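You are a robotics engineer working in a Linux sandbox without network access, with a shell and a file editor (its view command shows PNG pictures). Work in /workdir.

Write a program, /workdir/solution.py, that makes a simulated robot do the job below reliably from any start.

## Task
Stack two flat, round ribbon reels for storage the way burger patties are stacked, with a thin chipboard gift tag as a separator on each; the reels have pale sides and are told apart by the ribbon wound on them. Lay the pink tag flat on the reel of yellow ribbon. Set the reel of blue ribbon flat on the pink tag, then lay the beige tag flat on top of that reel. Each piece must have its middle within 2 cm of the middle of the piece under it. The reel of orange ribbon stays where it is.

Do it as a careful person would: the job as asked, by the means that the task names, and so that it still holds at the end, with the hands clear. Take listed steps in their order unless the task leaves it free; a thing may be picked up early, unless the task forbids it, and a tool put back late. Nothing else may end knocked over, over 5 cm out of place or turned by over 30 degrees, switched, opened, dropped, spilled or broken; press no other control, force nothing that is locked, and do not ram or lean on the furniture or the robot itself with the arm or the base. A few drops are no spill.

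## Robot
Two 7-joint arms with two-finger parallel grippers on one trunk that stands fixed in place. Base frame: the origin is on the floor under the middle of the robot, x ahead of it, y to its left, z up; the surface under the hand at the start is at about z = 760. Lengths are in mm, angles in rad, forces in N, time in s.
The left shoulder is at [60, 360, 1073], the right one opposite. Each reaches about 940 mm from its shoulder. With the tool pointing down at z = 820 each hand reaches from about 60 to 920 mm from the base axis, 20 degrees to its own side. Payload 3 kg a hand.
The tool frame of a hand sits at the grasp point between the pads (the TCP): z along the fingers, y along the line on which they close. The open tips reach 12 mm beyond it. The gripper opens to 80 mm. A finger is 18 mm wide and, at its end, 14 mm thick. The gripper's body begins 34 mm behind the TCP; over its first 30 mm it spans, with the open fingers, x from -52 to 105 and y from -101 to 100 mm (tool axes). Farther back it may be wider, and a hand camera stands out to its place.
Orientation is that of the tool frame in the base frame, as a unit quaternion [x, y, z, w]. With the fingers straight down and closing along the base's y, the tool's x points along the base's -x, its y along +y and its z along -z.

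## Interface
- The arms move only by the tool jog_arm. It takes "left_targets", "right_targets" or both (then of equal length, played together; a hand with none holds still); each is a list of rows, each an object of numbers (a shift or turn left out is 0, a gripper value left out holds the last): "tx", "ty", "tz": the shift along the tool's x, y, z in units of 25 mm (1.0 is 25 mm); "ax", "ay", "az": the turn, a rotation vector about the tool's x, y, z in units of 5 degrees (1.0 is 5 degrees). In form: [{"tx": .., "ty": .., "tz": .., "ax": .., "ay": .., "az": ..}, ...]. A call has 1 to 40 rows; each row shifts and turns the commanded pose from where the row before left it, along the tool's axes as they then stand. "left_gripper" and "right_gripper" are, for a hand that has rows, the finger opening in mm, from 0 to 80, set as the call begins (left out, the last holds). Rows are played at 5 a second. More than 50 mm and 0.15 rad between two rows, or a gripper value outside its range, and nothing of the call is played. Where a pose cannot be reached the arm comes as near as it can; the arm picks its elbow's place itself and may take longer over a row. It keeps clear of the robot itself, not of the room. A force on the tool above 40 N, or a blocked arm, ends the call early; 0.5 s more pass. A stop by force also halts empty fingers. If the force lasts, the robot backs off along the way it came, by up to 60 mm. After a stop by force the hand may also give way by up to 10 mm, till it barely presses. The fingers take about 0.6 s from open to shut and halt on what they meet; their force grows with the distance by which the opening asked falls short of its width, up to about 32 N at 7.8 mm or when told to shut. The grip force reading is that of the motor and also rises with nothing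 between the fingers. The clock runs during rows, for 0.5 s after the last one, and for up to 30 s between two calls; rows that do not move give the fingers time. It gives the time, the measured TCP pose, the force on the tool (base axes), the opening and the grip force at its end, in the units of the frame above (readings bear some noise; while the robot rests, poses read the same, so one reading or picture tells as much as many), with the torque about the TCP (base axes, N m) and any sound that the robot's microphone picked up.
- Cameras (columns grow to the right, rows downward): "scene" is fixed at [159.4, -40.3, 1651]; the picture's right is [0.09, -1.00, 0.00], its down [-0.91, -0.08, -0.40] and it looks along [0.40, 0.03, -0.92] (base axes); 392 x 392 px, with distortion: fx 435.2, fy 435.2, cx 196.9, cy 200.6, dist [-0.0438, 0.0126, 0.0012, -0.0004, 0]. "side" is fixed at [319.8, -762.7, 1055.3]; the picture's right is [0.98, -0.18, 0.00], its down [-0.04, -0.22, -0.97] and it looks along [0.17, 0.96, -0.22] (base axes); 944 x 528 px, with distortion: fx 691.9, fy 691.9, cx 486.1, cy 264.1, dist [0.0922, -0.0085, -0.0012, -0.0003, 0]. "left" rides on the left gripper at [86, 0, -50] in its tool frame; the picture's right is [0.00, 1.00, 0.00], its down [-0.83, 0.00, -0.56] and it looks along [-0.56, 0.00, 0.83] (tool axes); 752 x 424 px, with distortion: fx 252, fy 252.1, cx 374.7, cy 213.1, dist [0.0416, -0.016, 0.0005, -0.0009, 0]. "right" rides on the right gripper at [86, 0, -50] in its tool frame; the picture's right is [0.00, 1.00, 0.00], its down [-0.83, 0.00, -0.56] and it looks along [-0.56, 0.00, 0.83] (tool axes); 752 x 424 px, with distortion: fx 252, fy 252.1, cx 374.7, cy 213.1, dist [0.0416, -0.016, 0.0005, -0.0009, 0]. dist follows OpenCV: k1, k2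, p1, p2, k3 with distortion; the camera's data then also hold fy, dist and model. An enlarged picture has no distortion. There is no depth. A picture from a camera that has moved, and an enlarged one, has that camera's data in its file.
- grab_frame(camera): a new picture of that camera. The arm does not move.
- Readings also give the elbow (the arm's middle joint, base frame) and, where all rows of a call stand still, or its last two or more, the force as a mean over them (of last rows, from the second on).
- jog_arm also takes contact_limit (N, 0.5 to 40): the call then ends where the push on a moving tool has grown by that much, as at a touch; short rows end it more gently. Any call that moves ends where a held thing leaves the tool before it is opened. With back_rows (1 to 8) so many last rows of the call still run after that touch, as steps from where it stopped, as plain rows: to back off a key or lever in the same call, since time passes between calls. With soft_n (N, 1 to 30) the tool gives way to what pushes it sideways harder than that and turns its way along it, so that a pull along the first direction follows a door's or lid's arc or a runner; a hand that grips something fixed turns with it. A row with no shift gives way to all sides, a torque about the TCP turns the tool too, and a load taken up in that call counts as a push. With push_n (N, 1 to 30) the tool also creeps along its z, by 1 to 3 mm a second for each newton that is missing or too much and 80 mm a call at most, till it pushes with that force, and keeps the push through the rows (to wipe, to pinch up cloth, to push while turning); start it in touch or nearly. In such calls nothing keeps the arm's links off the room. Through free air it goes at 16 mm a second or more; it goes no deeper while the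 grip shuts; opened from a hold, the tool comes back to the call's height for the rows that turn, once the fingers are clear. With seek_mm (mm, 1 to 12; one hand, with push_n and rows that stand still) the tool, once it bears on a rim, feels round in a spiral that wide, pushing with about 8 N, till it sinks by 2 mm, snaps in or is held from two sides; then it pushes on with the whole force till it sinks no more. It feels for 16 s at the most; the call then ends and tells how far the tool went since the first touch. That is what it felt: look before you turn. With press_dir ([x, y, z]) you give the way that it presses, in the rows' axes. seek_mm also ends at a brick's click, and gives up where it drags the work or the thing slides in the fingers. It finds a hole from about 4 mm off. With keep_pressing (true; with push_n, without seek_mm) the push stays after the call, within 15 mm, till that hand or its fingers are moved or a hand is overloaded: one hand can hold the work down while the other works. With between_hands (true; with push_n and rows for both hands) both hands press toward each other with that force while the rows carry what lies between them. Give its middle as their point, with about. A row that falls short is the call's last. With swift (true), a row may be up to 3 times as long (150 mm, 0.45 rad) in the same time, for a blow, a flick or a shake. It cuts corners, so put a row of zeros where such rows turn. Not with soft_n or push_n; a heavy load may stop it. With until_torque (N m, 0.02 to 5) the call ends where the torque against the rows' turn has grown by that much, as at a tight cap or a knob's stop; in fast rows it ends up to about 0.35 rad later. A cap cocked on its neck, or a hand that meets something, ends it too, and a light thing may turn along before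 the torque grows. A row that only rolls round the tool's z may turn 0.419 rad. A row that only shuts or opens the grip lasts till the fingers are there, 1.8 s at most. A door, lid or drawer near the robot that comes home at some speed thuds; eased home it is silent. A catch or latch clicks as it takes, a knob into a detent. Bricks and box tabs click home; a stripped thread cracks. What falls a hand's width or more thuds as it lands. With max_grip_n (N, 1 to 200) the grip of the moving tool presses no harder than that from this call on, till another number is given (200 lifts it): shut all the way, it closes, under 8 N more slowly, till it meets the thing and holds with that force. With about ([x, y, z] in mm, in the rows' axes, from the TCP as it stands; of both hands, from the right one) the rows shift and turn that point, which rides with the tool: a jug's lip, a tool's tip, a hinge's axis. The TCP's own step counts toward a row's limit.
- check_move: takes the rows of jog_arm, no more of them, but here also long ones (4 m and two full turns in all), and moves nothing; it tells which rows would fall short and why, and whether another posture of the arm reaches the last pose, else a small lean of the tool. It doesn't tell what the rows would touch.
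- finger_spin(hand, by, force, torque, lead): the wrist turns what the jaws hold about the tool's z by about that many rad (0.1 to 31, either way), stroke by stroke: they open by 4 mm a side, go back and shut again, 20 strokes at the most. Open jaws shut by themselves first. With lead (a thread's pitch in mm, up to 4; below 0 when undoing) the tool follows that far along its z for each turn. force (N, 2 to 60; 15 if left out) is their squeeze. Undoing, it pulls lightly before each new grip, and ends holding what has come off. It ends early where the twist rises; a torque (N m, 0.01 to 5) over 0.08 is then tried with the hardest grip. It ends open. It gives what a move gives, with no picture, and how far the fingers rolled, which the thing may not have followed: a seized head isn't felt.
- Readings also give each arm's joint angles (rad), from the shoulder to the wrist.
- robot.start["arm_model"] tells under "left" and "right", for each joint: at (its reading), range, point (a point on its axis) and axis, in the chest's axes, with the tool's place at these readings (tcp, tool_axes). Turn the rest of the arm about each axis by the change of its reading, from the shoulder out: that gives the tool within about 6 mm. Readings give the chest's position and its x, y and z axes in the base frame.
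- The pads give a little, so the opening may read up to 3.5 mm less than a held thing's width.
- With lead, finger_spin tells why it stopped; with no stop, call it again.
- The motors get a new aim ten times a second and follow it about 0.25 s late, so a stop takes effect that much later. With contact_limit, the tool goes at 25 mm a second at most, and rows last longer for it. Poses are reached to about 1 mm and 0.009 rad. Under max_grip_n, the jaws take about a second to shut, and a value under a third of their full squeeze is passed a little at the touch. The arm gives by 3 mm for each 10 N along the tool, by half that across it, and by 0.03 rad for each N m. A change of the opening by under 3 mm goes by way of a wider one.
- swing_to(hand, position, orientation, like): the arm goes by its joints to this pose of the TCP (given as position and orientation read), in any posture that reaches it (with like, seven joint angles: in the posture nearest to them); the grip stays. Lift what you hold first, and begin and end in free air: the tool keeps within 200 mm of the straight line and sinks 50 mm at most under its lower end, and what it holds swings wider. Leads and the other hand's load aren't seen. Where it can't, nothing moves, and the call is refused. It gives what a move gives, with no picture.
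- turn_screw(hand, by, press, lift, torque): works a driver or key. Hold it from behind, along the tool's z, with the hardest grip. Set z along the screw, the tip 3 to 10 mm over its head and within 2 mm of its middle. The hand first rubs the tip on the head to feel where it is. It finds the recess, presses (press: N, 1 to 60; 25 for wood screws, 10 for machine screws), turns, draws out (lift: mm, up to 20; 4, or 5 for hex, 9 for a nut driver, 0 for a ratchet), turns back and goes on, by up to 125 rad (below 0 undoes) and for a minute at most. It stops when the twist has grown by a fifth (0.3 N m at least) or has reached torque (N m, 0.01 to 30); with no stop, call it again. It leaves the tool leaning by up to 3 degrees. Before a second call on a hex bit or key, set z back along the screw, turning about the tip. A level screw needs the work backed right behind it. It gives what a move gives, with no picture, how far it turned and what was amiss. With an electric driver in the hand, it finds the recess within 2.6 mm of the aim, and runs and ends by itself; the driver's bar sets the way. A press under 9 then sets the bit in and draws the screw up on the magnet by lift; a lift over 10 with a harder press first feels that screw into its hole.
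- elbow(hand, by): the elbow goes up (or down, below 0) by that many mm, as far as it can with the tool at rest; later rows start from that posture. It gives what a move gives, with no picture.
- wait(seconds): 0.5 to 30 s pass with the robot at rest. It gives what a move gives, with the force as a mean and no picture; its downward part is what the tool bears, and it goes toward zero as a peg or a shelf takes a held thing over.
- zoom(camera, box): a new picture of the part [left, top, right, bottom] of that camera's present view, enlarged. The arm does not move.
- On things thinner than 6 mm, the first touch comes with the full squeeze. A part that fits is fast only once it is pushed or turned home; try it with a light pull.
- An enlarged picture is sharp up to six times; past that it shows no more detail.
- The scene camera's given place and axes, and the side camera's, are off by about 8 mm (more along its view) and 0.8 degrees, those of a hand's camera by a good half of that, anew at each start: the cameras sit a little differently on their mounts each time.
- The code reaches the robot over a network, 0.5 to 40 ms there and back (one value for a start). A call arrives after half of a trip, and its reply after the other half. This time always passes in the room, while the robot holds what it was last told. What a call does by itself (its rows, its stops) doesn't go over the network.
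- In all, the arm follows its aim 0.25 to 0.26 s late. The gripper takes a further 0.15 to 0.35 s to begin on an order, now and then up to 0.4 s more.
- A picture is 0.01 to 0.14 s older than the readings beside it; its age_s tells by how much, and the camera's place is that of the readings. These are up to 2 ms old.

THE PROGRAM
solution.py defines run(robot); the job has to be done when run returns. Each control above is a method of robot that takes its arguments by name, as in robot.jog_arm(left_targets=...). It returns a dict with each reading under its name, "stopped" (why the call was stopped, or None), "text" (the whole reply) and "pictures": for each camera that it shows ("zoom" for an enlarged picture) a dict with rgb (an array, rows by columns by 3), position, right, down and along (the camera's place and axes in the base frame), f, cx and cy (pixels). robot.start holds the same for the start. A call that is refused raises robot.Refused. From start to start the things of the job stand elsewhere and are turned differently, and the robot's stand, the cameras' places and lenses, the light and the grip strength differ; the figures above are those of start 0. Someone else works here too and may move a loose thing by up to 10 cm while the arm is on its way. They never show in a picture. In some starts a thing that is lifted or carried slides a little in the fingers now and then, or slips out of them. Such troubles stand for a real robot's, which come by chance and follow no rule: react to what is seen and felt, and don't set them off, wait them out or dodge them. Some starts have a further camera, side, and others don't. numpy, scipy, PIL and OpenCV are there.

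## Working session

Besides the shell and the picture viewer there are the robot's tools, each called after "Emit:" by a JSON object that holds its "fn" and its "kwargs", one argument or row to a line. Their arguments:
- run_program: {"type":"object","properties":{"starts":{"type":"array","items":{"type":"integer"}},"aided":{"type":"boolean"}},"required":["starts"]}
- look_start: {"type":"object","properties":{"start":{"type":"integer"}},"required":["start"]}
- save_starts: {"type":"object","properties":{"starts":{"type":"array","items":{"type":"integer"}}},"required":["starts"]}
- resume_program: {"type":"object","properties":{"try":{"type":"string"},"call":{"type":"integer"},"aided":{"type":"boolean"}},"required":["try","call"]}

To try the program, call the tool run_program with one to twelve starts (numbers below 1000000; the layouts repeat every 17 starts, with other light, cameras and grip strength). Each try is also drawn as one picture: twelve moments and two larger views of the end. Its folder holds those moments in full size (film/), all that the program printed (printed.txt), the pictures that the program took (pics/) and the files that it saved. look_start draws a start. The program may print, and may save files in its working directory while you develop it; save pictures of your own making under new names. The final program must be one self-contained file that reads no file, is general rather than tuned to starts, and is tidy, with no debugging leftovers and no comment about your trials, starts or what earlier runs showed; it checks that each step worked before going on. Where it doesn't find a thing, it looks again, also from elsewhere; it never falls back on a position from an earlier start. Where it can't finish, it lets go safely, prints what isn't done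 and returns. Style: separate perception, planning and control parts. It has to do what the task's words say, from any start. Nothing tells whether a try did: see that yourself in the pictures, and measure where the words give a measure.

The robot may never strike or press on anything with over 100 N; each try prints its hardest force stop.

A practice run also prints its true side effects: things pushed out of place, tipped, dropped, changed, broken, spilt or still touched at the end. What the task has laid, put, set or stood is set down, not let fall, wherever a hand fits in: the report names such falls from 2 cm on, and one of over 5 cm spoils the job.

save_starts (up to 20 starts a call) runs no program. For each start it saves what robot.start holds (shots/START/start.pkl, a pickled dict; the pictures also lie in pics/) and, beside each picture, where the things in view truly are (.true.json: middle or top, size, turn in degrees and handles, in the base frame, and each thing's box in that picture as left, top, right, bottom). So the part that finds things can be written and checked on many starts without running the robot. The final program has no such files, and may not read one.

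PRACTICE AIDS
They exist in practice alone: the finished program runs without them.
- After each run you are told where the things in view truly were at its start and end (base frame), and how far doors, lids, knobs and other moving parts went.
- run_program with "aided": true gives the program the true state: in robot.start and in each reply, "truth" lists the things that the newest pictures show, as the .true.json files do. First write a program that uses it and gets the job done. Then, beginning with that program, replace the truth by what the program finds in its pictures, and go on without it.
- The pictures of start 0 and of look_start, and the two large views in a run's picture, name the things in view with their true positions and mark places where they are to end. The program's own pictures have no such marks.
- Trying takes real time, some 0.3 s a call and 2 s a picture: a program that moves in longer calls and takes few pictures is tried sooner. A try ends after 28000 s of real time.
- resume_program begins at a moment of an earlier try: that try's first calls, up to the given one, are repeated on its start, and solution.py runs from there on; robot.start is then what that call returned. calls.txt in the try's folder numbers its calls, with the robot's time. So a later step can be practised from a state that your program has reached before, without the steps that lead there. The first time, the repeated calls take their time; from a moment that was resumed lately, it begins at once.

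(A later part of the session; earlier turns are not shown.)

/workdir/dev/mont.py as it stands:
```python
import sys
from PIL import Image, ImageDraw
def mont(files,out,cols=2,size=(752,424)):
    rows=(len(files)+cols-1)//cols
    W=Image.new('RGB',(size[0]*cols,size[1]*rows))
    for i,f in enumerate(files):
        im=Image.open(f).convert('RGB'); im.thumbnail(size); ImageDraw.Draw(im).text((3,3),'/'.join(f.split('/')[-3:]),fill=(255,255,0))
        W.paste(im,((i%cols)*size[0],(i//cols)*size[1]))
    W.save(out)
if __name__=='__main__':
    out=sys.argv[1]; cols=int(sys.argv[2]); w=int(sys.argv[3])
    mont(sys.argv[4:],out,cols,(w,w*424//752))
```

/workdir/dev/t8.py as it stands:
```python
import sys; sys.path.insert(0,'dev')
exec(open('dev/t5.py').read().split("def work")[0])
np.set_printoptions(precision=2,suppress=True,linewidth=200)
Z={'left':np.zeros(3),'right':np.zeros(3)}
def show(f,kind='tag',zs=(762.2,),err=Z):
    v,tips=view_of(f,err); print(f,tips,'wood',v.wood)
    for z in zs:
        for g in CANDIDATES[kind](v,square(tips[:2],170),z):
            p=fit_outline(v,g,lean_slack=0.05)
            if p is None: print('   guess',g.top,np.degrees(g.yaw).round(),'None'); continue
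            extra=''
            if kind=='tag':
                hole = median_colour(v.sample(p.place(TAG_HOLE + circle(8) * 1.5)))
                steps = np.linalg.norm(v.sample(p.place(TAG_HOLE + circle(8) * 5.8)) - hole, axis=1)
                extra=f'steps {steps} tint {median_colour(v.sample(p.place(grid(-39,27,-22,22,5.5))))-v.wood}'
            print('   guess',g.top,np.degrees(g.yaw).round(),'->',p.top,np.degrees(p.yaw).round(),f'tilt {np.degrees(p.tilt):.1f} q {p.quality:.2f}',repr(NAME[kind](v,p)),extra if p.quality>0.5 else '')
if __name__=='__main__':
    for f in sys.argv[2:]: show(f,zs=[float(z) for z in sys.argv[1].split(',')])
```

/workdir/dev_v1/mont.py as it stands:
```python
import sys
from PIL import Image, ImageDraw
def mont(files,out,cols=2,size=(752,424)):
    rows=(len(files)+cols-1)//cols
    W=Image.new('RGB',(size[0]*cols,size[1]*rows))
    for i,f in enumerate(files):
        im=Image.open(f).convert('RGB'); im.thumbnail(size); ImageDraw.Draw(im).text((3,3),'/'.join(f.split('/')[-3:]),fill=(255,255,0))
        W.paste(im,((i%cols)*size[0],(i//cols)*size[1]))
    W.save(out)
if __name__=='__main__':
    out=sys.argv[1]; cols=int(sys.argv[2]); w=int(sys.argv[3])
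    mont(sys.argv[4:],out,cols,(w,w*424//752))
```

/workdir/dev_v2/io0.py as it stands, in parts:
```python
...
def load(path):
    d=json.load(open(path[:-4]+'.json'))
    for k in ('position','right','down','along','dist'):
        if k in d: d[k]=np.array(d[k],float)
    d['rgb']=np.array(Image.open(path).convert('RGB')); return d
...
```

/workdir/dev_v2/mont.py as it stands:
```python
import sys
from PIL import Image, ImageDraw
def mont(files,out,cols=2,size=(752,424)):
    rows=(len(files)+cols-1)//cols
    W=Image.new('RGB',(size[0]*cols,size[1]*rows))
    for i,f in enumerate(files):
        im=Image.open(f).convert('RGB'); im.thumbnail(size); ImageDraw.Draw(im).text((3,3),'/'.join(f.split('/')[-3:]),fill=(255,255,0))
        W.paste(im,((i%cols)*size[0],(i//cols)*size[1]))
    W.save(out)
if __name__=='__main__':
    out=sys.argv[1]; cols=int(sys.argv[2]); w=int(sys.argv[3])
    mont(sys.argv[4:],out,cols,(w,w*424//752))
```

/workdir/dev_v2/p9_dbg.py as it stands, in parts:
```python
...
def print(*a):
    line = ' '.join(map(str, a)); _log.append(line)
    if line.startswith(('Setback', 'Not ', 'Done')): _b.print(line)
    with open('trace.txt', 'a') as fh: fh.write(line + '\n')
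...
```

View /workdir/m1.png

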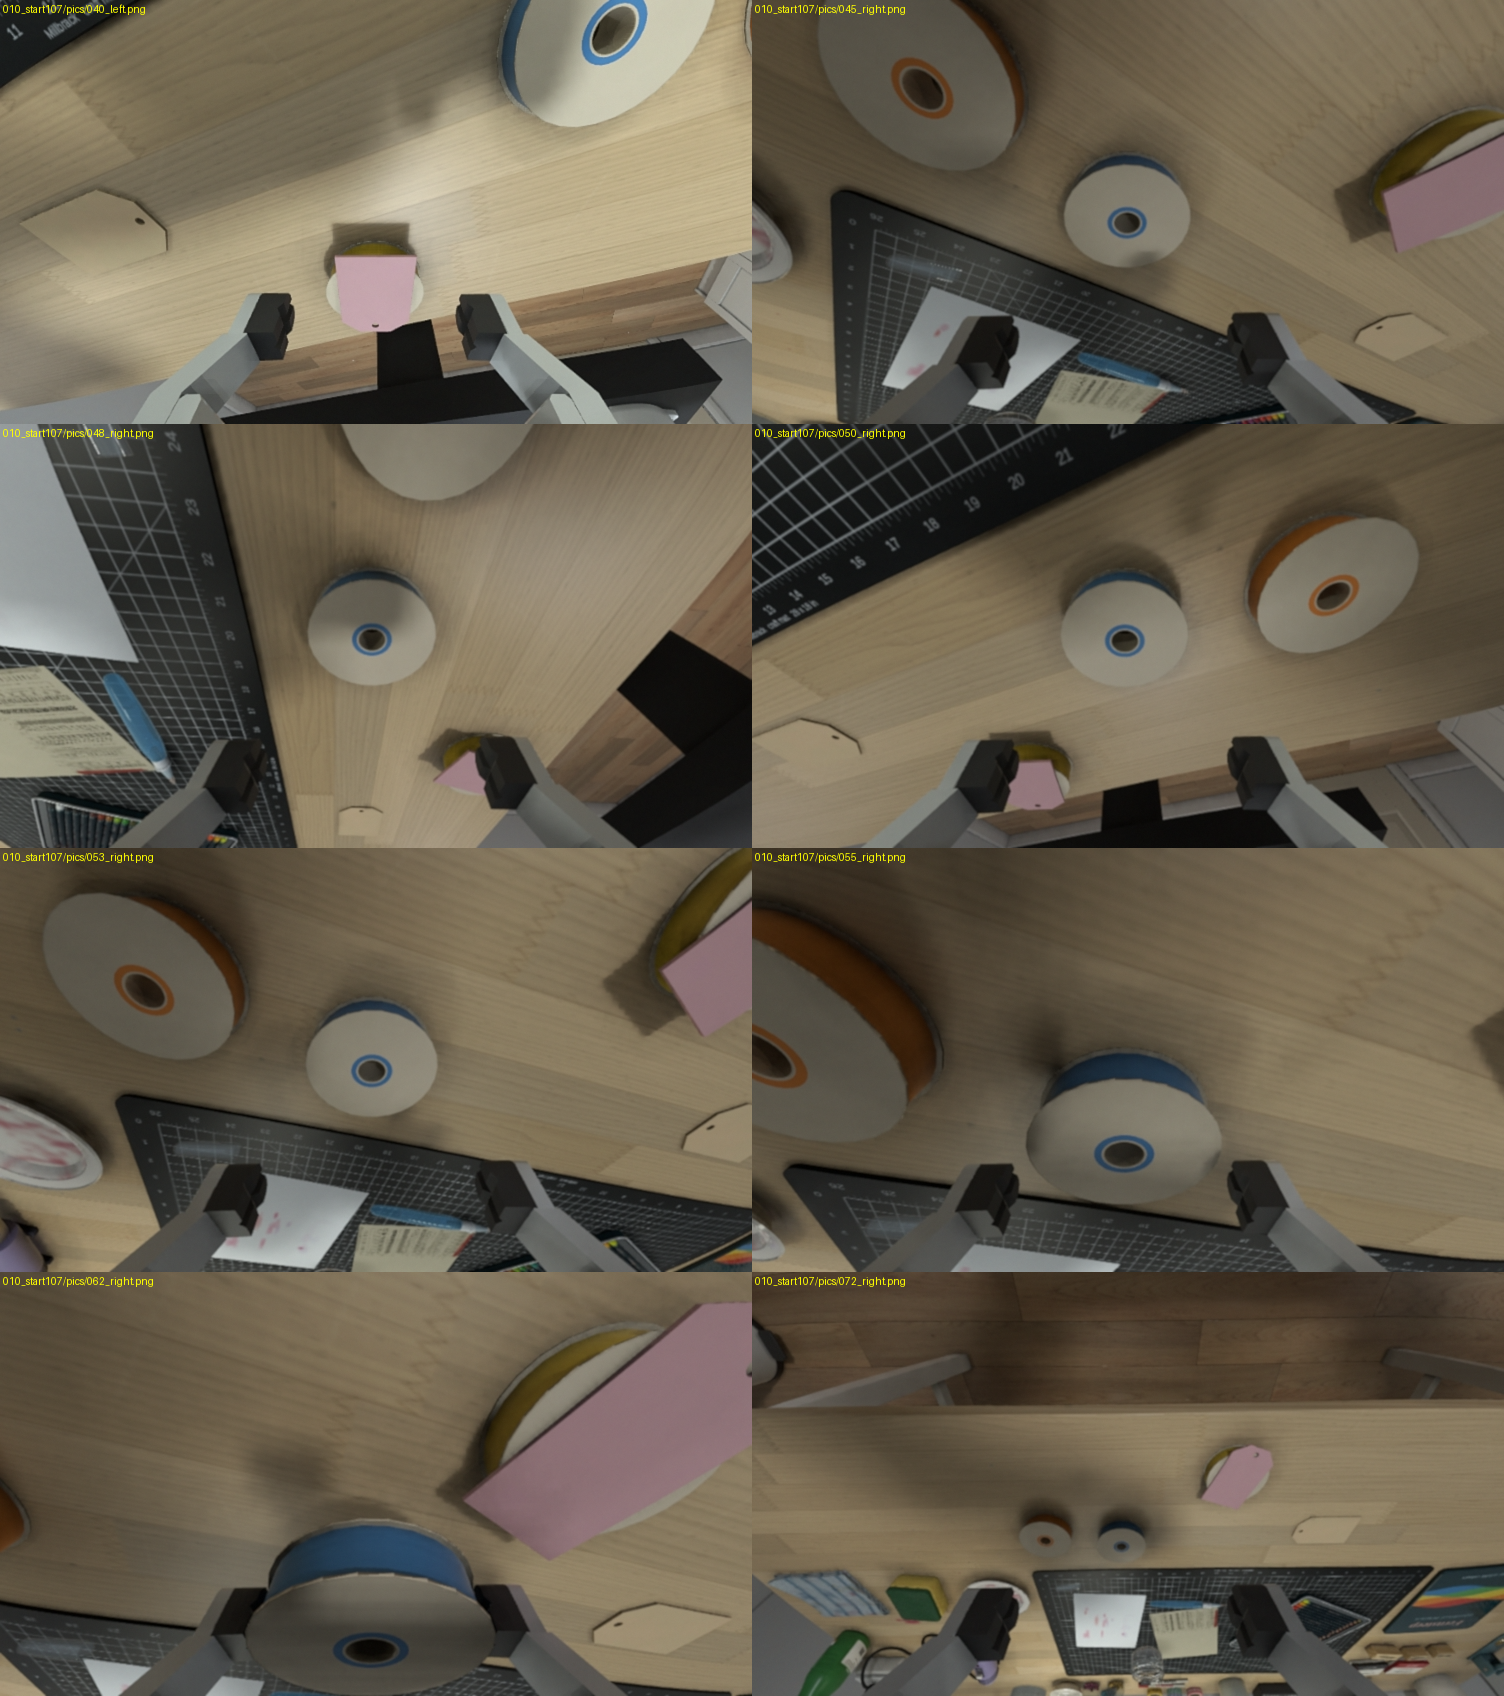

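```bash
cd /workdir && python3 - <<'EOF'
import json,glob
for s in (102,107,100,103,109):
    for t in json.load(open(f'shots/{s}/pics/000_left.true.json')) if isinstance(json.load(open(f'shots/{s}/pics/000_left.true.json')),list) else json.load(open(f'shots/{s}/pics/000_left.true.json'))['things']:
        if 'tag' in t['name'] or 'reel' in t['name']: print(s,t)
EOF
python3 dev/t8.py 762.2,747,740 runs/010_start102/pics/{008,011}_left.png | grep -v "q 0.[345]\|None"; python3 dev/t8.py 782.2 runs/010_start107/pics/062_right.png
```

```text
102 {'name': 'chipboard gift tag', 'centre': [642.0, 239.0, 761.0], 'size': [88.0, 56.0, 2.0], 'yaw': -90.0, 'tilt': 0, 'foot_top_z': [759.0, 762.0], 'box': [292, 172, 350, 205]}
102 {'name': 'ribbon reel', 'centre': [542.0, -15.0, 769.0], 'size': [76.0, 76.0, 20.0], 'yaw': 50.0, 'tilt': 0, 'foot_top_z': [759.0, 779.0], 'box': [75, 93, 154, 156]}
102 {'name': 'ribbon reel', 'centre': [497.0, -217.0, 769.0], 'size': [76.0, 76.0, 20.0], 'yaw': 46.0, 'tilt': 0, 'foot_top_z': [759.0, 779.0], 'box': [-26, 82, -9, 122]}
102 {'name': 'chipboard gift tag', 'centre': [521.0, 111.0, 761.0], 'size': [88.0, 56.0, 2.0], 'yaw': -90.0, 'tilt': 0, 'foot_top_z': [759.0, 762.0], 'box': [171, 83, 251, 130]}
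102 {'name': 'ribbon reel', 'centre': [615.0, -420.0, 769.0], 'size': [76.0, 76.0, 20.0], 'yaw': -90.0, 'tilt': 0, 'foot_top_z': [759.0, 779.0]}
107 {'name': 'chipboard gift tag', 'centre': [539.0, 157.0, 761.0], 'size': [88.0, 56.0, 2.0], 'yaw': -90.0, 'tilt': 0, 'foot_top_z': [759.0, 762.0], 'box': [318, 152, 399, 199]}
107 {'name': 'ribbon reel', 'centre': [559.0, -109.0, 769.0], 'size': [76.0, 76.0, 20.0], 'yaw': -6.0, 'tilt': 0, 'foot_top_z': [759.0, 779.0], 'box': [66, 158, 162, 227]}
107 {'name': 'ribbon reel', 'centre': [680.0, -257.0, 769.0], 'size': [76.0, 76.0, 20.0], 'yaw': -159.0, 'tilt': 0, 'foot_top_z': [759.0, 779.0], 'box': [14, 245, 96, 294]}
107 {'name': 'chipboard gift tag', 'centre': [670.0, 57.0, 761.0], 'size': [88.0, 56.0, 2.0], 'yaw': -90.0, 'tilt': 0, 'foot_top_z': [759.0, 762.0], 'box': [256, 245, 324, 275]}
107 {'name': 'ribbon reel', 'centre': [665.0, -370.0, 769.0], 'size': [76.0, 76.0, 20.0], 'yaw': -90.0, 'tilt': 0, 'foot_top_z': [759.0, 779.0], 'box': [-28, 238, 11, 287]}
100 {'name': 'chipboard gift tag', 'centre': [548.0, 126.0, 761.0], 'size': [88.0, 56.0, 2.0], 'yaw': -90.0, 'tilt': 0, 'foot_top_z': [759.0, 762.0], 'box': [211, 4, 312, 76]}
100 {'name': 'ribbon reel', 'centre': [485.0, -179.0, 769.0], 'size': [76.0, 76.0, 20.0], 'yaw': 14.0, 'tilt': 0, 'foot_top_z': [759.0, 779.0]}
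100 {'name': 'ribbon reel', 'centre': [590.0, -307.0, 769.0], 'size': [76.0, 76.0, 20.0], 'yaw': -135.0, 'tilt': 0, 'foot_top_z': [759.0, 779.0]}
100 {'name': 'chipboard gift tag', 'centre': [459.0, 308.0, 761.0], 'size': [88.0, 56.0, 2.0], 'yaw': -90.0, 'tilt': 0, 'foot_top_z': [759.0, 762.0]}
100 {'name': 'ribbon reel', 'centre': [615.0, -420.0, 769.0], 'size': [76.0, 76.0, 20.0], 'yaw': -90.0, 'tilt': 0, 'foot_top_z': [759.0, 779.0]}
103 {'name': 'chipboard gift tag', 'centre': [603.0, 131.0, 761.0], 'size': [88.0, 56.0, 2.0], 'yaw': -90.0, 'tilt': 0, 'foot_top_z': [759.0, 762.0], 'box': [212, 211, 294, 249]}
103 {'name': 'ribbon reel', 'centre': [562.0, 21.0, 769.0], 'size': [76.0, 76.0, 20.0], 'yaw': -84.0, 'tilt': 0, 'foot_top_z': [759.0, 779.0], 'box': [84, 171, 181, 240]}
103 {'name': 'ribbon reel', 'centre': [559.0, -171.0, 769.0], 'size': [76.0, 76.0, 20.0], 'yaw': 162.0, 'tilt': 0, 'foot_top_z': [759.0, 779.0], 'box': [-28, 176, 13, 238]}
103 {'name': 'chipboard gift tag', 'centre': [668.0, 498.0, 761.0], 'size': [88.0, 56.0, 2.0], 'yaw': -90.0, 'tilt': 0, 'foot_top_z': [759.0, 762.0], 'box': [501, 252, 580, 283]}
103 {'name': 'ribbon reel', 'centre': [665.0, -320.0, 769.0], 'size': [76.0, 76.0, 20.0], 'yaw': -90.0, 'tilt': 0, 'foot_top_z': [759.0, 779.0]}
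109 {'name': 'chipboard gift tag', 'centre': [612.0, 82.0, 761.0], 'size': [88.0, 56.0, 2.0], 'yaw': -90.0, 'tilt': 0, 'foot_top_z': [759.0, 762.0], 'box': [191, 103, 270, 148]}
109 {'name': 'ribbon reel', 'centre': [641.0, -43.0, 769.0], 'size': [76.0, 76.0, 20.0], 'yaw': 110.0, 'tilt': 0, 'foot_top_z': [759.0, 779.0], 'box': [97, 119, 176, 179]}
109 {'name': 'ribbon reel', 'centre': [530.0, -310.0, 769.0], 'size': [76.0, 76.0, 20.0], 'yaw': 36.0, 'tilt': 0, 'foot_top_z': [759.0, 779.0]}
109 {'name': 'chipboard gift tag', 'centre': [672.0, 191.0, 761.0], 'size': [88.0, 56.0, 2.0], 'yaw': -90.0, 'tilt': 0, 'foot_top_z': [759.0, 762.0], 'box': [288, 151, 352, 187]}
109 {'name': 'ribbon reel', 'centre': [665.0, -370.0, 769.0], 'size': [76.0, 76.0, 20.0], 'yaw': -90.0, 'tilt': 0, 'foot_top_z': [759.0, 779.0]}
runs/010_start102/pics/008_left.png [650.66 238.21 815.47] wood [4.73 0.13 0.18]
   guess [644.66 248.21 762.2 ] 270.0 -> [642.4  244.62 756.72] 271.0 tilt 6.6 q 0.66 '' steps [0.08 0.06 0.06 0.07 0.07 0.07 0.08 0.08] tint [-0.04  0.13 -0.21]
   guess [644.66 326.21 762.2 ] 90.0 -> [644.31 324.   758.17] 91.0 tilt 3.0 q 0.64 '' steps [nan nan nan nan nan nan nan nan] tint [-0.02  0.02  0.05]
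   guess [644.66 232.21 747.  ] 270.0 -> [644.55 230.44 745.5 ] 270.0 tilt 0.2 q 1.00 'pink' steps [0.76 0.76 0.76 0.75 0.73 0.75 0.75 0.75] tint [-0.02  0.13 -0.21]
   guess [628.66 216.21 747.  ] 0.0 -> [628.18 217.4  748.47] -2.0 tilt 1.2 q 0.69 '' steps [0.02 0.03 0.03 0.01 0.01 0.02 0.02 0.01] tint [-0.01  0.12 -0.2 ]
   guess [644.66 226.21 740.  ] 270.0 -> [644.55 230.44 745.49] 270.0 tilt 0.3 q 1.00 'pink' steps [0.76 0.76 0.76 0.75 0.73 0.75 0.75 0.75] tint [-0.02  0.13 -0.21]
   guess [630.66 208.21 740.  ] 0.0 -> [630.21 206.46 737.7 ] -0.0 tilt 2.5 q 0.68 '' steps [0.02 0.03 0.01 0.01 0.01 0.02 0.01 0.01] tint [ 0.03  0.12 -0.21]
   guess [686.66 150.21 740.  ] 90.0 -> [686.16 155.18 743.16] 90.0 tilt 2.3 q 0.62 '' steps [0.03 0.02 0.01 0.05 0.02 0.03 0.02 0.02] tint [-0.01  0.02  0.06]
runs/010_start102/pics/011_left.png [646.75 239.18 818.75] wood [4.67 0.14 0.22]
   guess [530.75 127.18 762.2 ] 270.0 -> [529.72 116.13 752.68] 270.0 tilt 2.2 q 0.71 '' steps [nan nan nan nan nan nan nan nan] tint [ 0.15 -0.01  0.  ]
   guess [648.75 237.18 747.  ] 270.0 -> [649.6  236.96 745.46] 270.0 tilt 0.5 q 1.00 'pink' steps [0.61 0.62 0.63 0.63 0.62 0.62 0.62 0.63] tint [ 0.13  0.11 -0.25]
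   guess [528.75 109.18 747.  ] 270.0 -> [529.04 107.68 745.46] 270.0 tilt 0.2 q 0.72 '' steps [ nan 0.71 0.72 0.71 0.72  nan  nan  nan] tint [ 0.15 -0.01  0.  ]
   guess [652.75 235.18 740.  ] 270.0 -> [649.6  236.96 745.45] 270.0 tilt 0.5 q 1.00 'pink' steps [0.61 0.62 0.63 0.63 0.62 0.62 0.62 0.63] tint [ 0.13  0.11 -0.25]
   guess [528.75 103.18 740.  ] 270.0 -> [529.03 107.6  745.39] 270.0 tilt 0.2 q 0.72 '' steps [ nan 0.71 0.72 0.71 0.72  nan  nan  nan] tint [ 0.15 -0.01  0.  ]
   guess [666.75 253.18 740.  ] 0.0 -> [666.95 253.02 739.93] -0.0 tilt 2.5 q 0.60 '' steps [0.02 0.02 0.03 0.02 0.03 0.02 0.   0.03] tint [ 0.13  0.11 -0.24]
   guess [666.75 219.18 740.  ] 186.0 -> [667.83 219.22 739.26] 186.0 tilt 0.2 q 0.62 '' steps [0.01 0.   0.   0.01 0.01 0.02 0.02 0.01] tint [ 0.07  0.11 -0.24]
runs/010_start107/pics/062_right.png [ 625.89 -174.48  799.95] wood [4.71 0.1  0.21]
   guess [ 559.89 -106.48  782.2 ] 162.0 -> [ 556.81 -110.65  787.23] 160.0 tilt 0.5 q 0.67 '' steps [nan nan nan nan nan nan nan nan] tint [ 0.16  0.11 -0.25]
   guess [ 695.89 -284.48  782.2 ] 258.0 -> [ 697.32 -284.02  782.09] 257.0 tilt 1.2 q 0.39 '' 
   guess [ 649.89 -154.48  782.2 ] 228.0 -> [ 639.97 -157.12  790.18] 226.0 tilt 4.2 q 0.31 '' 
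   guess [ 671.89 -146.48  782.2 ] 258.0 -> [ 667.51 -146.49  784.61] 255.0 tilt 2.3 q 0.24 '' 
   guess [ 725.89 -202.48  782.2 ] 336.0 -> [ 720.87 -203.71  784.39] 336.0 tilt 0.6 q 0.32 '' 
   guess [ 751.89 -194.48  782.2 ] 228.0 -> [ 743.99 -196.47  785.29] 233.0 tilt 0.3 q 0.30 '' 
```

```bash
cd /workdir && ls runs/010_start100; cat runs/010_start100/calls.txt | sed -n 60,135p | tr '\n' ';'; echo; ls runs/010_start100/pics/*.png | xargs -n1 basename | tr '\n' ' '
```

```text
calls.txt
film
film.png
pics
printed.txt
solution.py
60 129.1 s grab_frame;61 131.4 s jog_arm;62 131.4 s grab_frame;63 136.6 s jog_arm;64 138.3 s jog_arm;65 139.1 s jog_arm;66 141.2 s jog_arm;67 143.4 s jog_arm;68 144.6 s jog_arm;69 145.7 s jog_arm;70 148.6 s jog_arm;71 148.6 s grab_frame;72 151.2 s jog_arm;73 151.2 s grab_frame;74 154.1 s jog_arm;75 157.4 s jog_arm;76 157.5 s grab_frame;77 160.3 s jog_arm;78 160.3 s grab_frame;79 178.3 s jog_arm;80 181.8 s jog_arm;81 181.8 s grab_frame;82 183.8 s jog_arm;83 183.8 s grab_frame;84 187.8 s jog_arm;85 193.1 s jog_arm;86 193.2 s grab_frame;87 196.2 s jog_arm;88 196.3 s grab_frame;89 199.4 s jog_arm;90 199.4 s grab_frame;91 204.4 s jog_arm;92 206.1 s jog_arm;93 206.8 s jog_arm;94 209.0 s jog_arm;95 213.5 s jog_arm;96 213.6 s grab_frame;97 217.0 s jog_arm;98 218.2 s jog_arm;99 221.9 s jog_arm;100 230.4 s jog_arm;101 231.6 s jog_arm;102 232.3 s jog_arm;103 233.7 s jog_arm;104 235.4 s jog_arm;105 236.5 s jog_arm;106 245.1 s jog_arm;107 246.0 s jog_arm;108 246.0 s grab_frame;109 248.9 s jog_arm;110 248.9 s grab_frame;111 265.5 s jog_arm;112 269.0 s jog_arm;113 269.1 s grab_frame;114 271.0 s jog_arm;115 271.0 s grab_frame;116 274.9 s jog_arm;117 278.2 s jog_arm;118 278.2 s grab_frame;119 280.9 s jog_arm;120 280.9 s grab_frame;121 286.0 s jog_arm;122 287.8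 s jog_arm;123 288.5 s jog_arm;124 290.7 s jog_arm;125 293.6 s jog_arm;126 294.7 s jog_arm;127 298.4 s jog_arm;128 299.5 s jog_arm;129 300.6 s jog_arm;130 303.7 s jog_arm;131 303.8 s grab_frame;132 307.9 s jog_arm;133 307.9 s grab_frame;134 310.8 s jog_arm;135 310.8 s grab_frame;
000_left.png 000_right.png 000_scene.png 000_side.png 002_right.png 004_left.png 008_left.png 011_left.png 014_left.png 017_left.png 019_left.png 027_left.png 037_left.png 039_left.png 043_right.png 046_right.png 048_right.png 051_right.png 053_right.png 061_right.png 069_right.png 072_right.png 076_left.png 078_left.png 089_left.png 091_left.png 095_left.png 097_right.png 101_right.png 103_right.png 107_left.png 109_left.png 112_left.png 119_left.png 133_left.png 135_right.png 139_right.png 141_right.png 144_left.png 147_left.png 159_left.png 161_left.png 163_right.png 167_right.png 169_right.png 172_left.png 174_left.png 181_left.png 188_left.png 190_left.png 193_left.png 195_right.png 199_right.png 201_right.png 204_left.png 206_left.png 213_left.png 220_left.png 223_left.png 226_left.png 228_right.png 232_right.png 234_right.png 236_right.png 238_right.png 240_right.png 242_right.png 245_right.png 251_right.png 258_right.png 260_right.png 
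```

```bash
cd /workdir && cat > dev/poses.py <<'EOF'
import sys,glob,json,numpy as np
np.set_printoptions(precision=0,suppress=True)
C=np.array([[0,1,0],[-.83,0,-.56],[-.56,0,.83]])
for f in sorted(glob.glob(f'runs/{sys.argv[1]}/pics/*_[lr]*.json'),key=lambda f:int(f.split('/')[-1].split('_')[0])):
    p=json.load(open(f)); A=np.array([p['right'],p['down'],p['along']]); R=A.T@C
    tips=np.array(p['position'])-R@[86,0,-50]-[0,0,12]
    print(f.split('/')[-1][:-5],tips,'yaw %.0f'%np.degrees(np.arctan2(-R[1,0],-R[0,0])),'tilt %.1f'%np.degrees(np.arccos(np.clip(-R[2,2]/np.linalg.norm(R[:,2]),-1,1))))
EOF
python3 dev/poses.py 010_start100; python3 dev/mont.py m1.png 3 560 runs/010_start100/pics/{076,078,089,091,095,107,109,112,119,133,144,147,159,161,172,174,181,188}_left.png
```

```text
000_left [638. 243. 998.] yaw -0 tilt 0.2
000_right [ 532. -221. 1050.] yaw -0 tilt 0.2
002_right [ 470. -250.  990.] yaw -0 tilt 0.2
004_left [470. 250. 991.] yaw -0 tilt 0.2
008_left [556. 132. 821.] yaw -90 tilt 0.4
011_left [553. 120. 824.] yaw -28 tilt 0.4
014_left [558. 129. 823.] yaw 36 tilt 0.3
017_left [547. 127. 823.] yaw -90 tilt 0.2
019_left [547. 127. 786.] yaw -91 tilt 0.3
027_left [527. -93. 787.] yaw -1 tilt 0.4
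037_left [ 483. -177.  844.] yaw -0 tilt 0.4
039_left [ 406. -180.  844.] yaw -0 tilt 0.4
043_right [ 585. -306.  839.] yaw 14 tilt 0.2
046_right [ 585. -305.  841.] yaw 77 tilt 0.3
048_right [ 586. -309.  842.] yaw 140 tilt 0.5
051_right [ 589. -307.  842.] yaw 44 tilt 0.5
053_right [ 588. -307.  787.] yaw 44 tilt 0.4
061_right [ 563. -237.  805.] yaw 24 tilt 0.5
069_right [ 485. -179.  865.] yaw 24 tilt 0.1
072_right [ 413. -212.  864.] yaw 24 tilt 0.1
076_left [465. 316. 825.] yaw -90 tilt 0.3
078_left [459. 310. 786.] yaw -90 tilt 0.3
089_left [461. 222. 834.] yaw -64 tilt 0.7
091_left [459. 235. 825.] yaw -64 tilt 0.3
095_left [469. 250. 990.] yaw -0 tilt 0.7
097_right [ 470. -250.  990.] yaw -0 tilt 0.2
101_right [ 485. -180.  865.] yaw 68 tilt 0.1
103_right [ 455. -253.  865.] yaw 68 tilt 0.4
107_left [459. 236. 823.] yaw -112 tilt 0.1
109_left [542. 236. 825.] yaw -112 tilt 0.5
112_left [542. 236. 786.] yaw -111 tilt 0.0
119_left [472. -83. 810.] yaw 159 tilt 0.2
133_left [471. 252. 990.] yaw -0 tilt 0.2
135_right [ 469. -249.  990.] yaw 0 tilt 0.4
139_right [ 485. -181.  864.] yaw 68 tilt 0.2
141_right [ 456. -254.  864.] yaw 68 tilt 0.6
144_left [540. 237. 821.] yaw -21 tilt 0.4
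147_left [541. 237. 787.] yaw -21 tilt 0.4
159_left [539. 236. 834.] yaw -60 tilt 0.2
161_left [470. 251. 991.] yaw -0 tilt 0.2
163_right [ 470. -249.  992.] yaw 0 tilt 0.4
167_right [ 485. -180.  863.] yaw 68 tilt 0.4
169_right [ 456. -254.  862.] yaw 68 tilt 0.4
172_left [538. 240. 824.] yaw -2 tilt 0.3
174_left [539. 241. 786.] yaw -2 tilt 0.3
181_left [523. -90. 811.] yaw 8 tilt 0.4
188_left [536. 241. 835.] yaw -59 tilt 0.2
190_left [530. 170. 824.] yaw -59 tilt 0.2
193_left [470. 251. 989.] yaw -0 tilt 0.3
195_right [ 469. -249.  991.] yaw -0 tilt 0.1
199_right [ 486. -180.  864.] yaw 68 tilt 0.4
201_right [ 457. -255.  864.] yaw 68 tilt 0.2
204_left [533. 172. 824.] yaw -172 tilt 0.2
206_left [531. 169. 786.] yaw -173 tilt 0.3
213_left [474. -83. 809.] yaw 158 tilt 0.4
220_left [518. 102. 834.] yaw -75 tilt 0.2
223_left [516.  89. 824.] yaw -74 tilt 0.2
226_left [469. 251. 990.] yaw 0 tilt 0.1
228_right [ 470. -250.  992.] yaw -0 tilt 0.3
232_right [ 484. -179.  863.] yaw 68 tilt 0.1
234_right [ 457. -254.  864.] yaw 68 tilt 0.4
236_right [514.  89. 823.] yaw 157 tilt 0.4
238_right [515.  88. 825.] yaw 94 tilt 0.1
240_right [514.  88. 826.] yaw 31 tilt 0.4
242_right [514.  88. 825.] yaw 157 tilt 0.2
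245_right [514.  89. 786.] yaw 157 tilt 0.1
251_right [475. -85. 810.] yaw 157 tilt 0.5
258_right [ 486. -179.  868.] yaw 157 tilt 0.1
260_right [ 560. -209.  867.] yaw 157 tilt 0.4
```

View /workdir/m1.png

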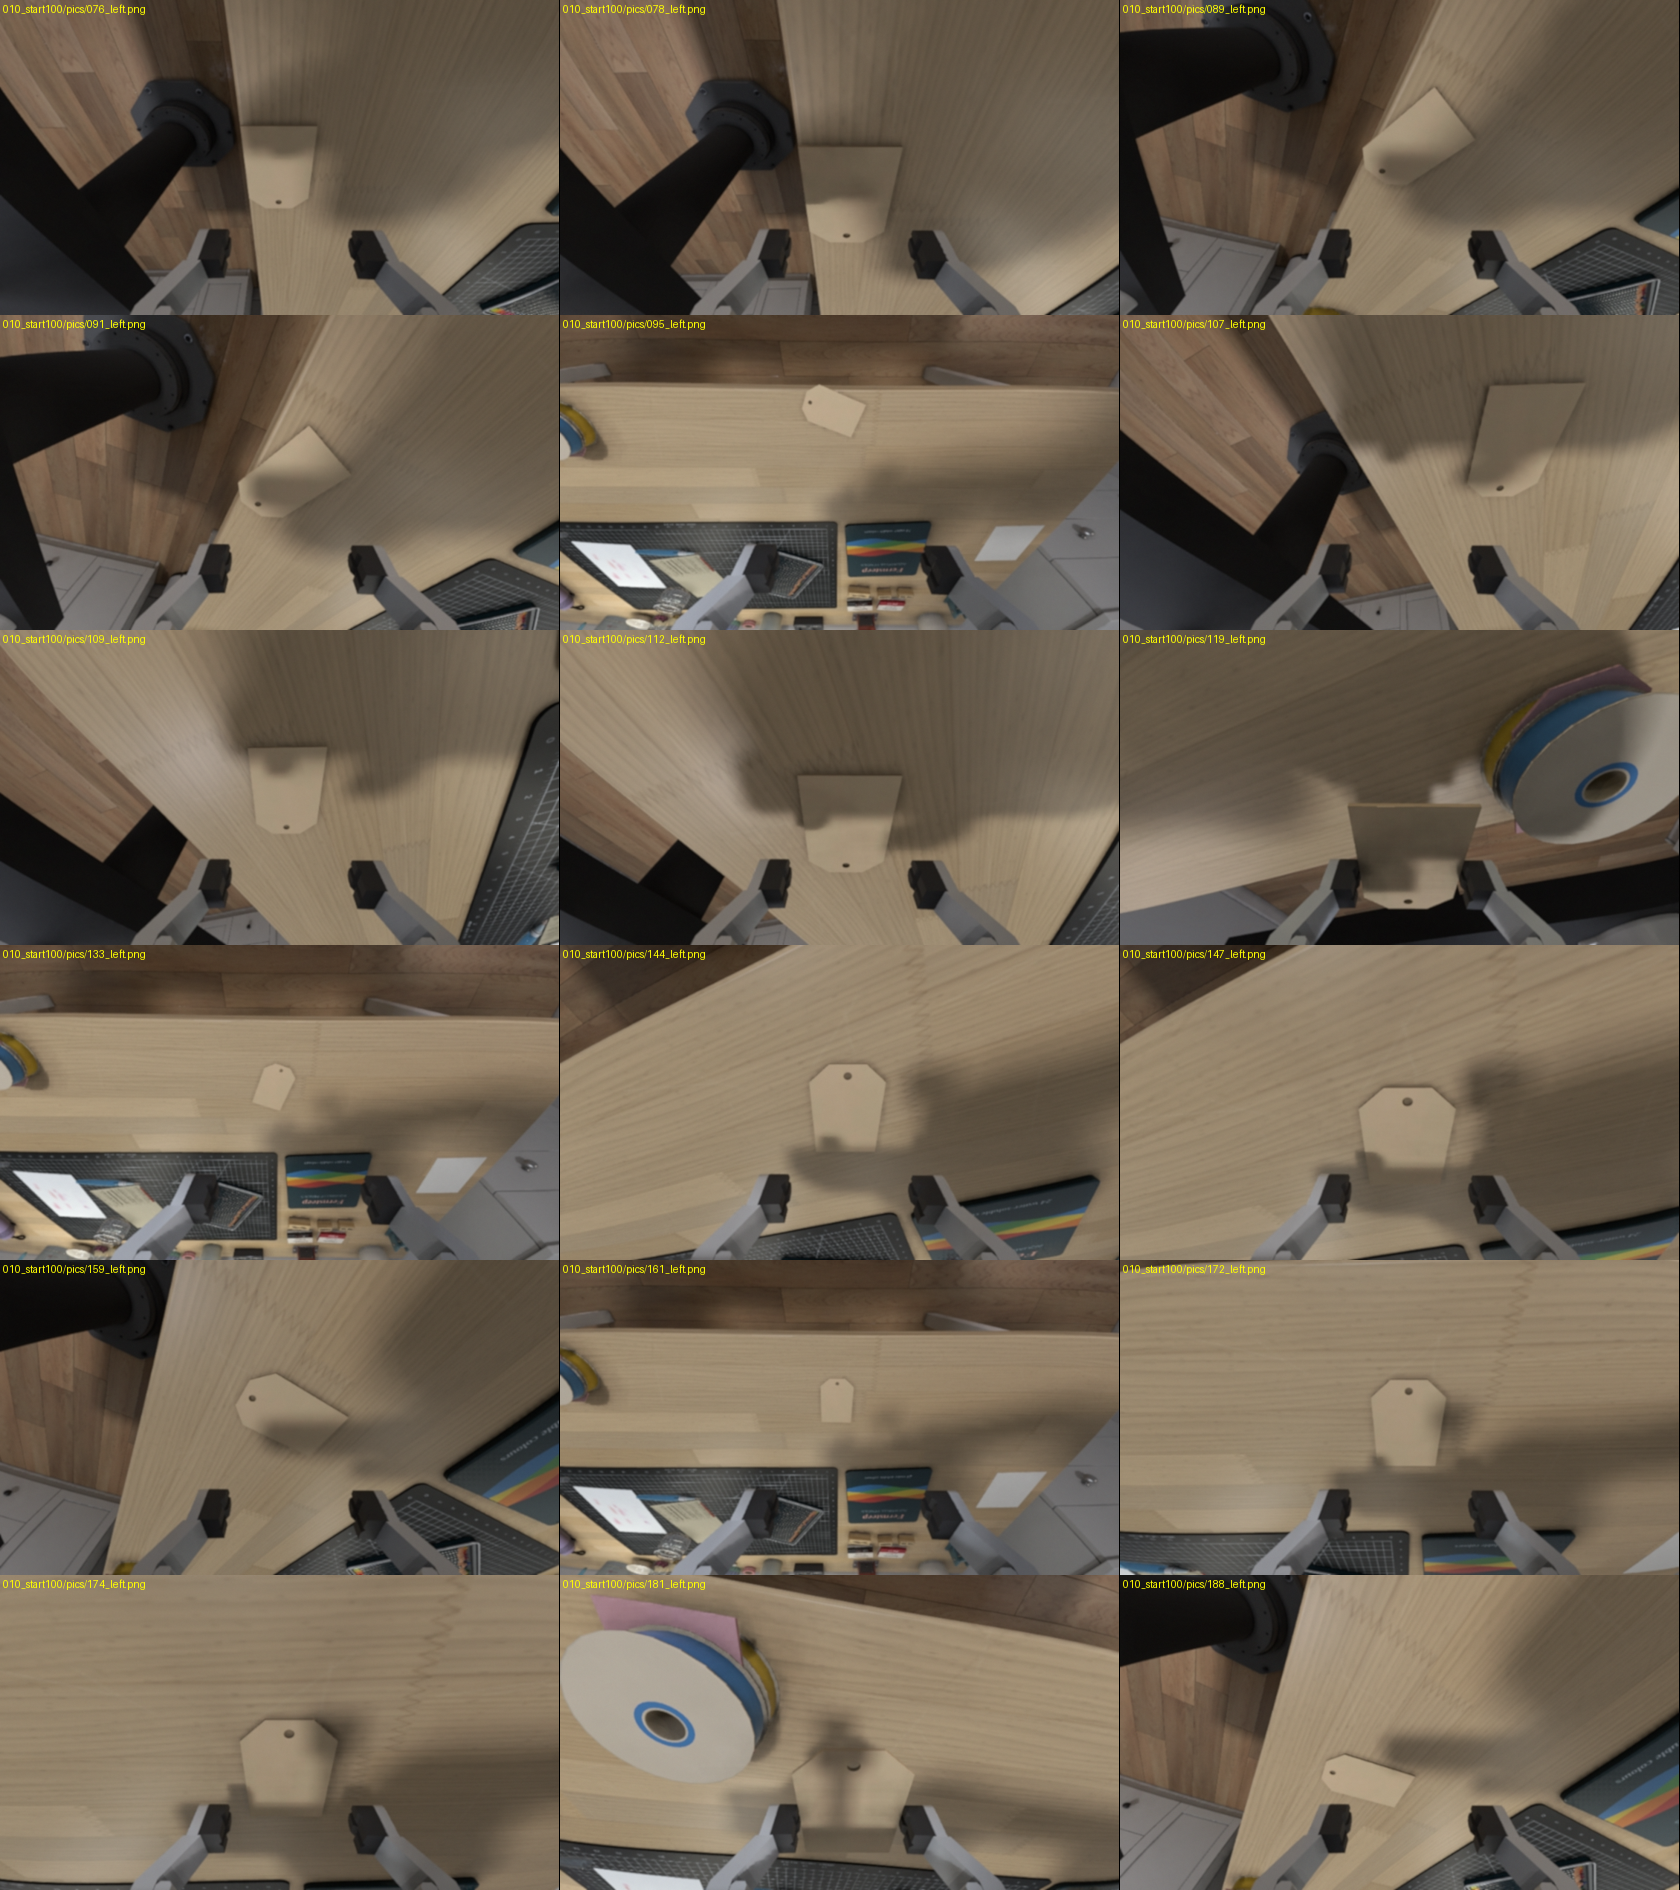

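```bash
cd /workdir && cat > solution.py <<'EOF'
import numpy as np
from scipy.spatial.transform import Rotation
def run(robot):
    print(robot.start["text"][:1800])
    print(robot.start["left_joint angles"] if "left_joint angles" in robot.start else robot.start.keys())
    R = Rotation.from_quat(robot.start["left_orientation"])
    p = np.array(robot.start["left_position"])
    d = R.inv().apply(np.array([485, -179, p[2]]) - p)
    rows = [dict(tx=d[0] / 25 / 4, ty=d[1] / 25 / 4, tz=d[2] / 25 / 4)] * 4
    print(robot.check_move(left_targets=rows)["text"][:1000])
    r = robot.jog_arm(left_targets=rows + [dict(tx=0)])
    print(r["text"][:1200])
EOF
sed -n 94,101p runs/010_start100/calls.txt
```

```text
94 209.0 s jog_arm
95 213.5 s jog_arm
96 213.6 s grab_frame
97 217.0 s jog_arm
98 218.2 s jog_arm
99 221.9 s jog_arm
100 230.4 s jog_arm
101 231.6 s jog_arm
```

Emit:
{"fn": "resume_program", "kwargs": {
  "try": "010_start100",
  "call": 97
}}

```text
start 100: the program ran to its end; ended at 217 s after 2 calls; force stops 0; side effects: gift tag is still touched; picture: runs/012_start100/film.png
truly, at the start (base frame, mm): chipboard gift tag middle [548.0, 126.0, 761.0], turned -90.0 degrees; ribbon reel middle [485.0, -179.0, 769.0], turned 14.0 degrees; ribbon reel middle [590.0, -307.0, 769.0], turned -135.0 degrees; chipboard gift tag middle [459.0, 308.0, 761.0], turned -90.0 degrees; pencil tin lid middle [825.0, 365.0, 763.0], turned -86.0 degrees; lemon pencil middle [838.0, 114.0, 769.0], turned -119.0 degrees; yellow pencil middle [845.0, 109.0, 769.0], turned -119.0 degrees; orange pencil middle [852.0, 105.0, 769.0], turned -119.0 degrees; scarlet pencil middle [859.0, 101.0, 769.0], turned -119.0 degrees; cherry pencil middle [867.0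, 97.0, 769.0], turned -119.0 degrees; ribbon reel middle [615.0, -420.0, 769.0], turned -90.0 degrees; magenta pencil middle [874.0, 93.0, 769.0], turned -119.0 degrees; crimson pencil middle [881.0, 90.0, 769.0], turned -119.0 degrees; violet pencil middle [888.0, 84.0, 769.0], turned -119.0 degrees; indigo pencil middle [895.0, 81.0, 769.0], turned -119.0 degrees; cobalt pencil middle [904.0, 79.0, 769.0], turned -119.0 degrees
truly, at the end (base frame, mm): chipboard gift tag middle [486.0, -180.0, 781.0], turned -1.0 degrees; ribbon reel middle [485.0, -179.0, 769.0], turned 14.0 degrees; ribbon reel middle [487.0, -180.0, 792.0], turned -154.0 degrees; chipboard gift tag middle [484.0, -94.0, 810.0], turned 162.0 degrees; ribbon reel middle [615.0, -420.0, 769.0], turned -90.0 degrees; water brush middle [812.0, -178.0, 769.0], turned -89.0 degrees; brush cap middle [750.0, -407.0, 768.0], turned 10.0 degrees; lemon pencil middle [838.0, 114.0, 769.0], turned -119.0 degrees; yellow pencil middle [845.0, 109.0, 769.0], turned -119.0 degrees; orange pencil middle [852.0, 105.0, 769.0], turned -119.0 degrees; mixing saucer middle [775.0, -540.0, 768.0], turned -90.0 degrees; scarlet pencil middle [859.0, 101.0, 769.0], turned -119.0 degrees; sponge middle [760.0, -670.0, 776.0]; cherry pencil middle [867.0, 97.0, 769.0], turned -119.0 degrees; magenta pencil middle [874.0, 93.0, 769.0], turned -119.0 degrees; crimson pencil middle [881.0, 90.0, 769.0], turned -119.0 degrees
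t: 216.6
left_position: [493.0, -96.9, 821.3]
left_orientation: [0.988, -0.156, -0.007, -0.002]
left_contact_force: [0.0, 0.3, -1.2]
left_torque: [0.04, 0.05, 0.04]
left_width: 55.3
left_finger_force: 12.4
left_joint angles: [2.861, -1.721, -1.566, 1.791, -1.703, 1.616, -1.95]
left_elbow: [382.7, 367.5, 1025.4]
left hand out of reach, approached as far as the arm can: row 2 (row 2: joint 1, 2 at its end (1 is at the shoulder); short by 10.0 mm and 0.0 rad)
right_position: [431.7, -540.0, 1001.5]
right_orientation: [-0.002, 1.0, -0.001, 0.002]
right_contact_force: [-0.5, 0.5, 0.4]
right_torque: [-0.02, 0.01, 0.01]
right_width: 79.8
right_finger_force: 0.0
right_joint angles: [-0.202, -0.325, -0.25, 2.604, -0.105, 0.852, -0.375]
right_elbow: [32.4, -375.5, 1396.6]
left joints allow a turn about the tool's z of: [1.571, -4.014]
chest position: [0.0, -0.1, 1072.8]
chest axes: [[1.0, 0.0, 0.0001], [0.0, 1.0, 0.0], [-0.0001, 0.0, 1.0]]
[2.861, -1.721, -1.566, 1.791, -1.703, 1.616, -1.95]
left hand would fall short: row 1, 2, 3, 4 (row 1: joint 1, 2 at its end (1 is at the shoulder); short by 21.0 mm and 0.0 rad; another posture of the arm reaches the last pose)
t: 217.4
left_position: [492.8, -96.9, 821.7]
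left_orientation: [0.988, -0.156, -0.002, 0.0]
left_contact_force: [0.1, -0.9, -0.3]
left_torque: [0.0, 0.02, 0.03]
left_width: 55.3
left_finger_force: 11.9
left_joint angles: [2.855, -1.719, -1.567, 1.798, -1.71, 1.611, -1.946]
left_elbow: [383.3, 368.9, 1024.0]
left hand out of reach, approached as far as the arm can: row 1 (row 1: joint 1, 2 at its end (1 is at the shoulder); short by 20.0 mm and 0.0 rad)
right_position: [431.7, -540.1, 1001.5]
right_orientation: [-0.002, 1.0, -0.001, 0.002]
right_contact_force: [0.5, -0.3, -0.8]
right_torque: [0.01, -0.03, 0.0]
right_width: 79.8
right_finger_force: 0.1
right_joint angles: [-0.202, -0.325, -0.251, 2.604, -0.105, 0.852, -0.375]
right_elbow: [32.4, -375.5, 1396.6]
left joints allow a turn about the tool's z of: [1.571, -4.014]
chest position: [0.0, -0.1, 1072.8]
chest axes: [[1.0, 0.0, 0.0], [0.0, 1.0, 0.0], [0.0, 0.0, 1.0]]
```

```bash
cd /workdir && cat > solution.py <<'EOF'
import numpy as np
from scipy.spatial.transform import Rotation
def show(tag, r):
    print(tag, r["t"], r["left_position"], r["left_joint angles"], r["left_elbow"], r["left_width"], r["stopped"], [l for l in r["text"].splitlines() if "reach" in l or "allow" in l or "elbow" in l and "_elbow" not in l])
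def go(robot, r, xyz, n=4):
    R = Rotation.from_quat(r["left_orientation"])
    p = np.array(r["left_position"])
    d = R.inv().apply(np.array(xyz) - p)
    rows = [dict(tx=d[0] / 25 / n, ty=d[1] / 25 / n, tz=d[2] / 25 / n)] * n
    r = robot.jog_arm(left_targets=rows + [dict(tx=0)])
    show("go", r); return r
def run(robot):
    print(list(robot.start.keys()))
    r = robot.elbow(hand="left", by=400); show("elbow", r)
    r = go(robot, r, [485, -179, 822])
    r = go(robot, r, [600, -250, 830], 6)
    r = go(robot, r, [540, 100, 830], 12)
    r = go(robot, r, [485, -179, 822], 12)
    r = go(robot, r, [560, 250, 1000], 16)
    try:
        r = robot.swing_to(hand="left", position=[560, 250, 1000], orientation=[0, 1, 0, 0], like=[0.086, 0.07, 0.066, 2.271, -0.007, 0.801, 0.155]); show("swing", r)
    except robot.Refused as e:
        print("refused", e)
    r = go(robot, r, [459, 308, 830], 12)
    for y in (250, 200, 150, 100, 0, -100, -179): r = go(robot, r, [470, y, 830], 4)
EOF
python3 - <<'EOF'
import pickle
s=pickle.load(open('/workdir/shots/100/start.pkl','rb'))
print(s['arm_model']['left']); print(s['left_joint angles'],s['right_joint angles'])
EOF
```

```text
{'at': [0.12654, 0.18658, 0.07697, 1.99125, -0.01728, 0.96447, 0.21188], 'range': [[-2.86234, 2.86234], [-1.72788, 1.72788], [-2.86234, 2.86234], [0.10472, 3.03687], [-2.86234, 2.86234], [-0.57596, 3.12414], [-3.64774, 2.07694]], 'point': [[60.0, 360.0, 0.0], [60.0, 360.0, 0.0], [118.1, 352.6, 310.5], [197.5, 336.1, 295.3], [552.2, 261.2, 144.2], [552.2, 261.2, 144.2], [638.3, 242.6, 37.2]], 'axis': [[0.0, 0.0, -1.0], [0.1262, 0.992, 0.0], [-0.1839, 0.0234, -0.9827], [0.2009, 0.9795, -0.0143], [-0.8034, 0.173, 0.5698], [0.2106, 0.9776, 0.0], [0.0, 0.0, 1.0]], 'slides': [False, False, False, False, False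, False, False], 'tcp': [638.3, 242.6, -62.8], 'tool_axes': [[-1.0, 0.0002, 0.0], [0.0002, 1.0, 0.0], [0.0, 0.0, -1.0]]}
[0.127, 0.187, 0.077, 1.991, -0.017, 0.965, 0.211] [0.194, -0.154, 0.089, 2.271, 0.016, 1.025, 0.274]
```

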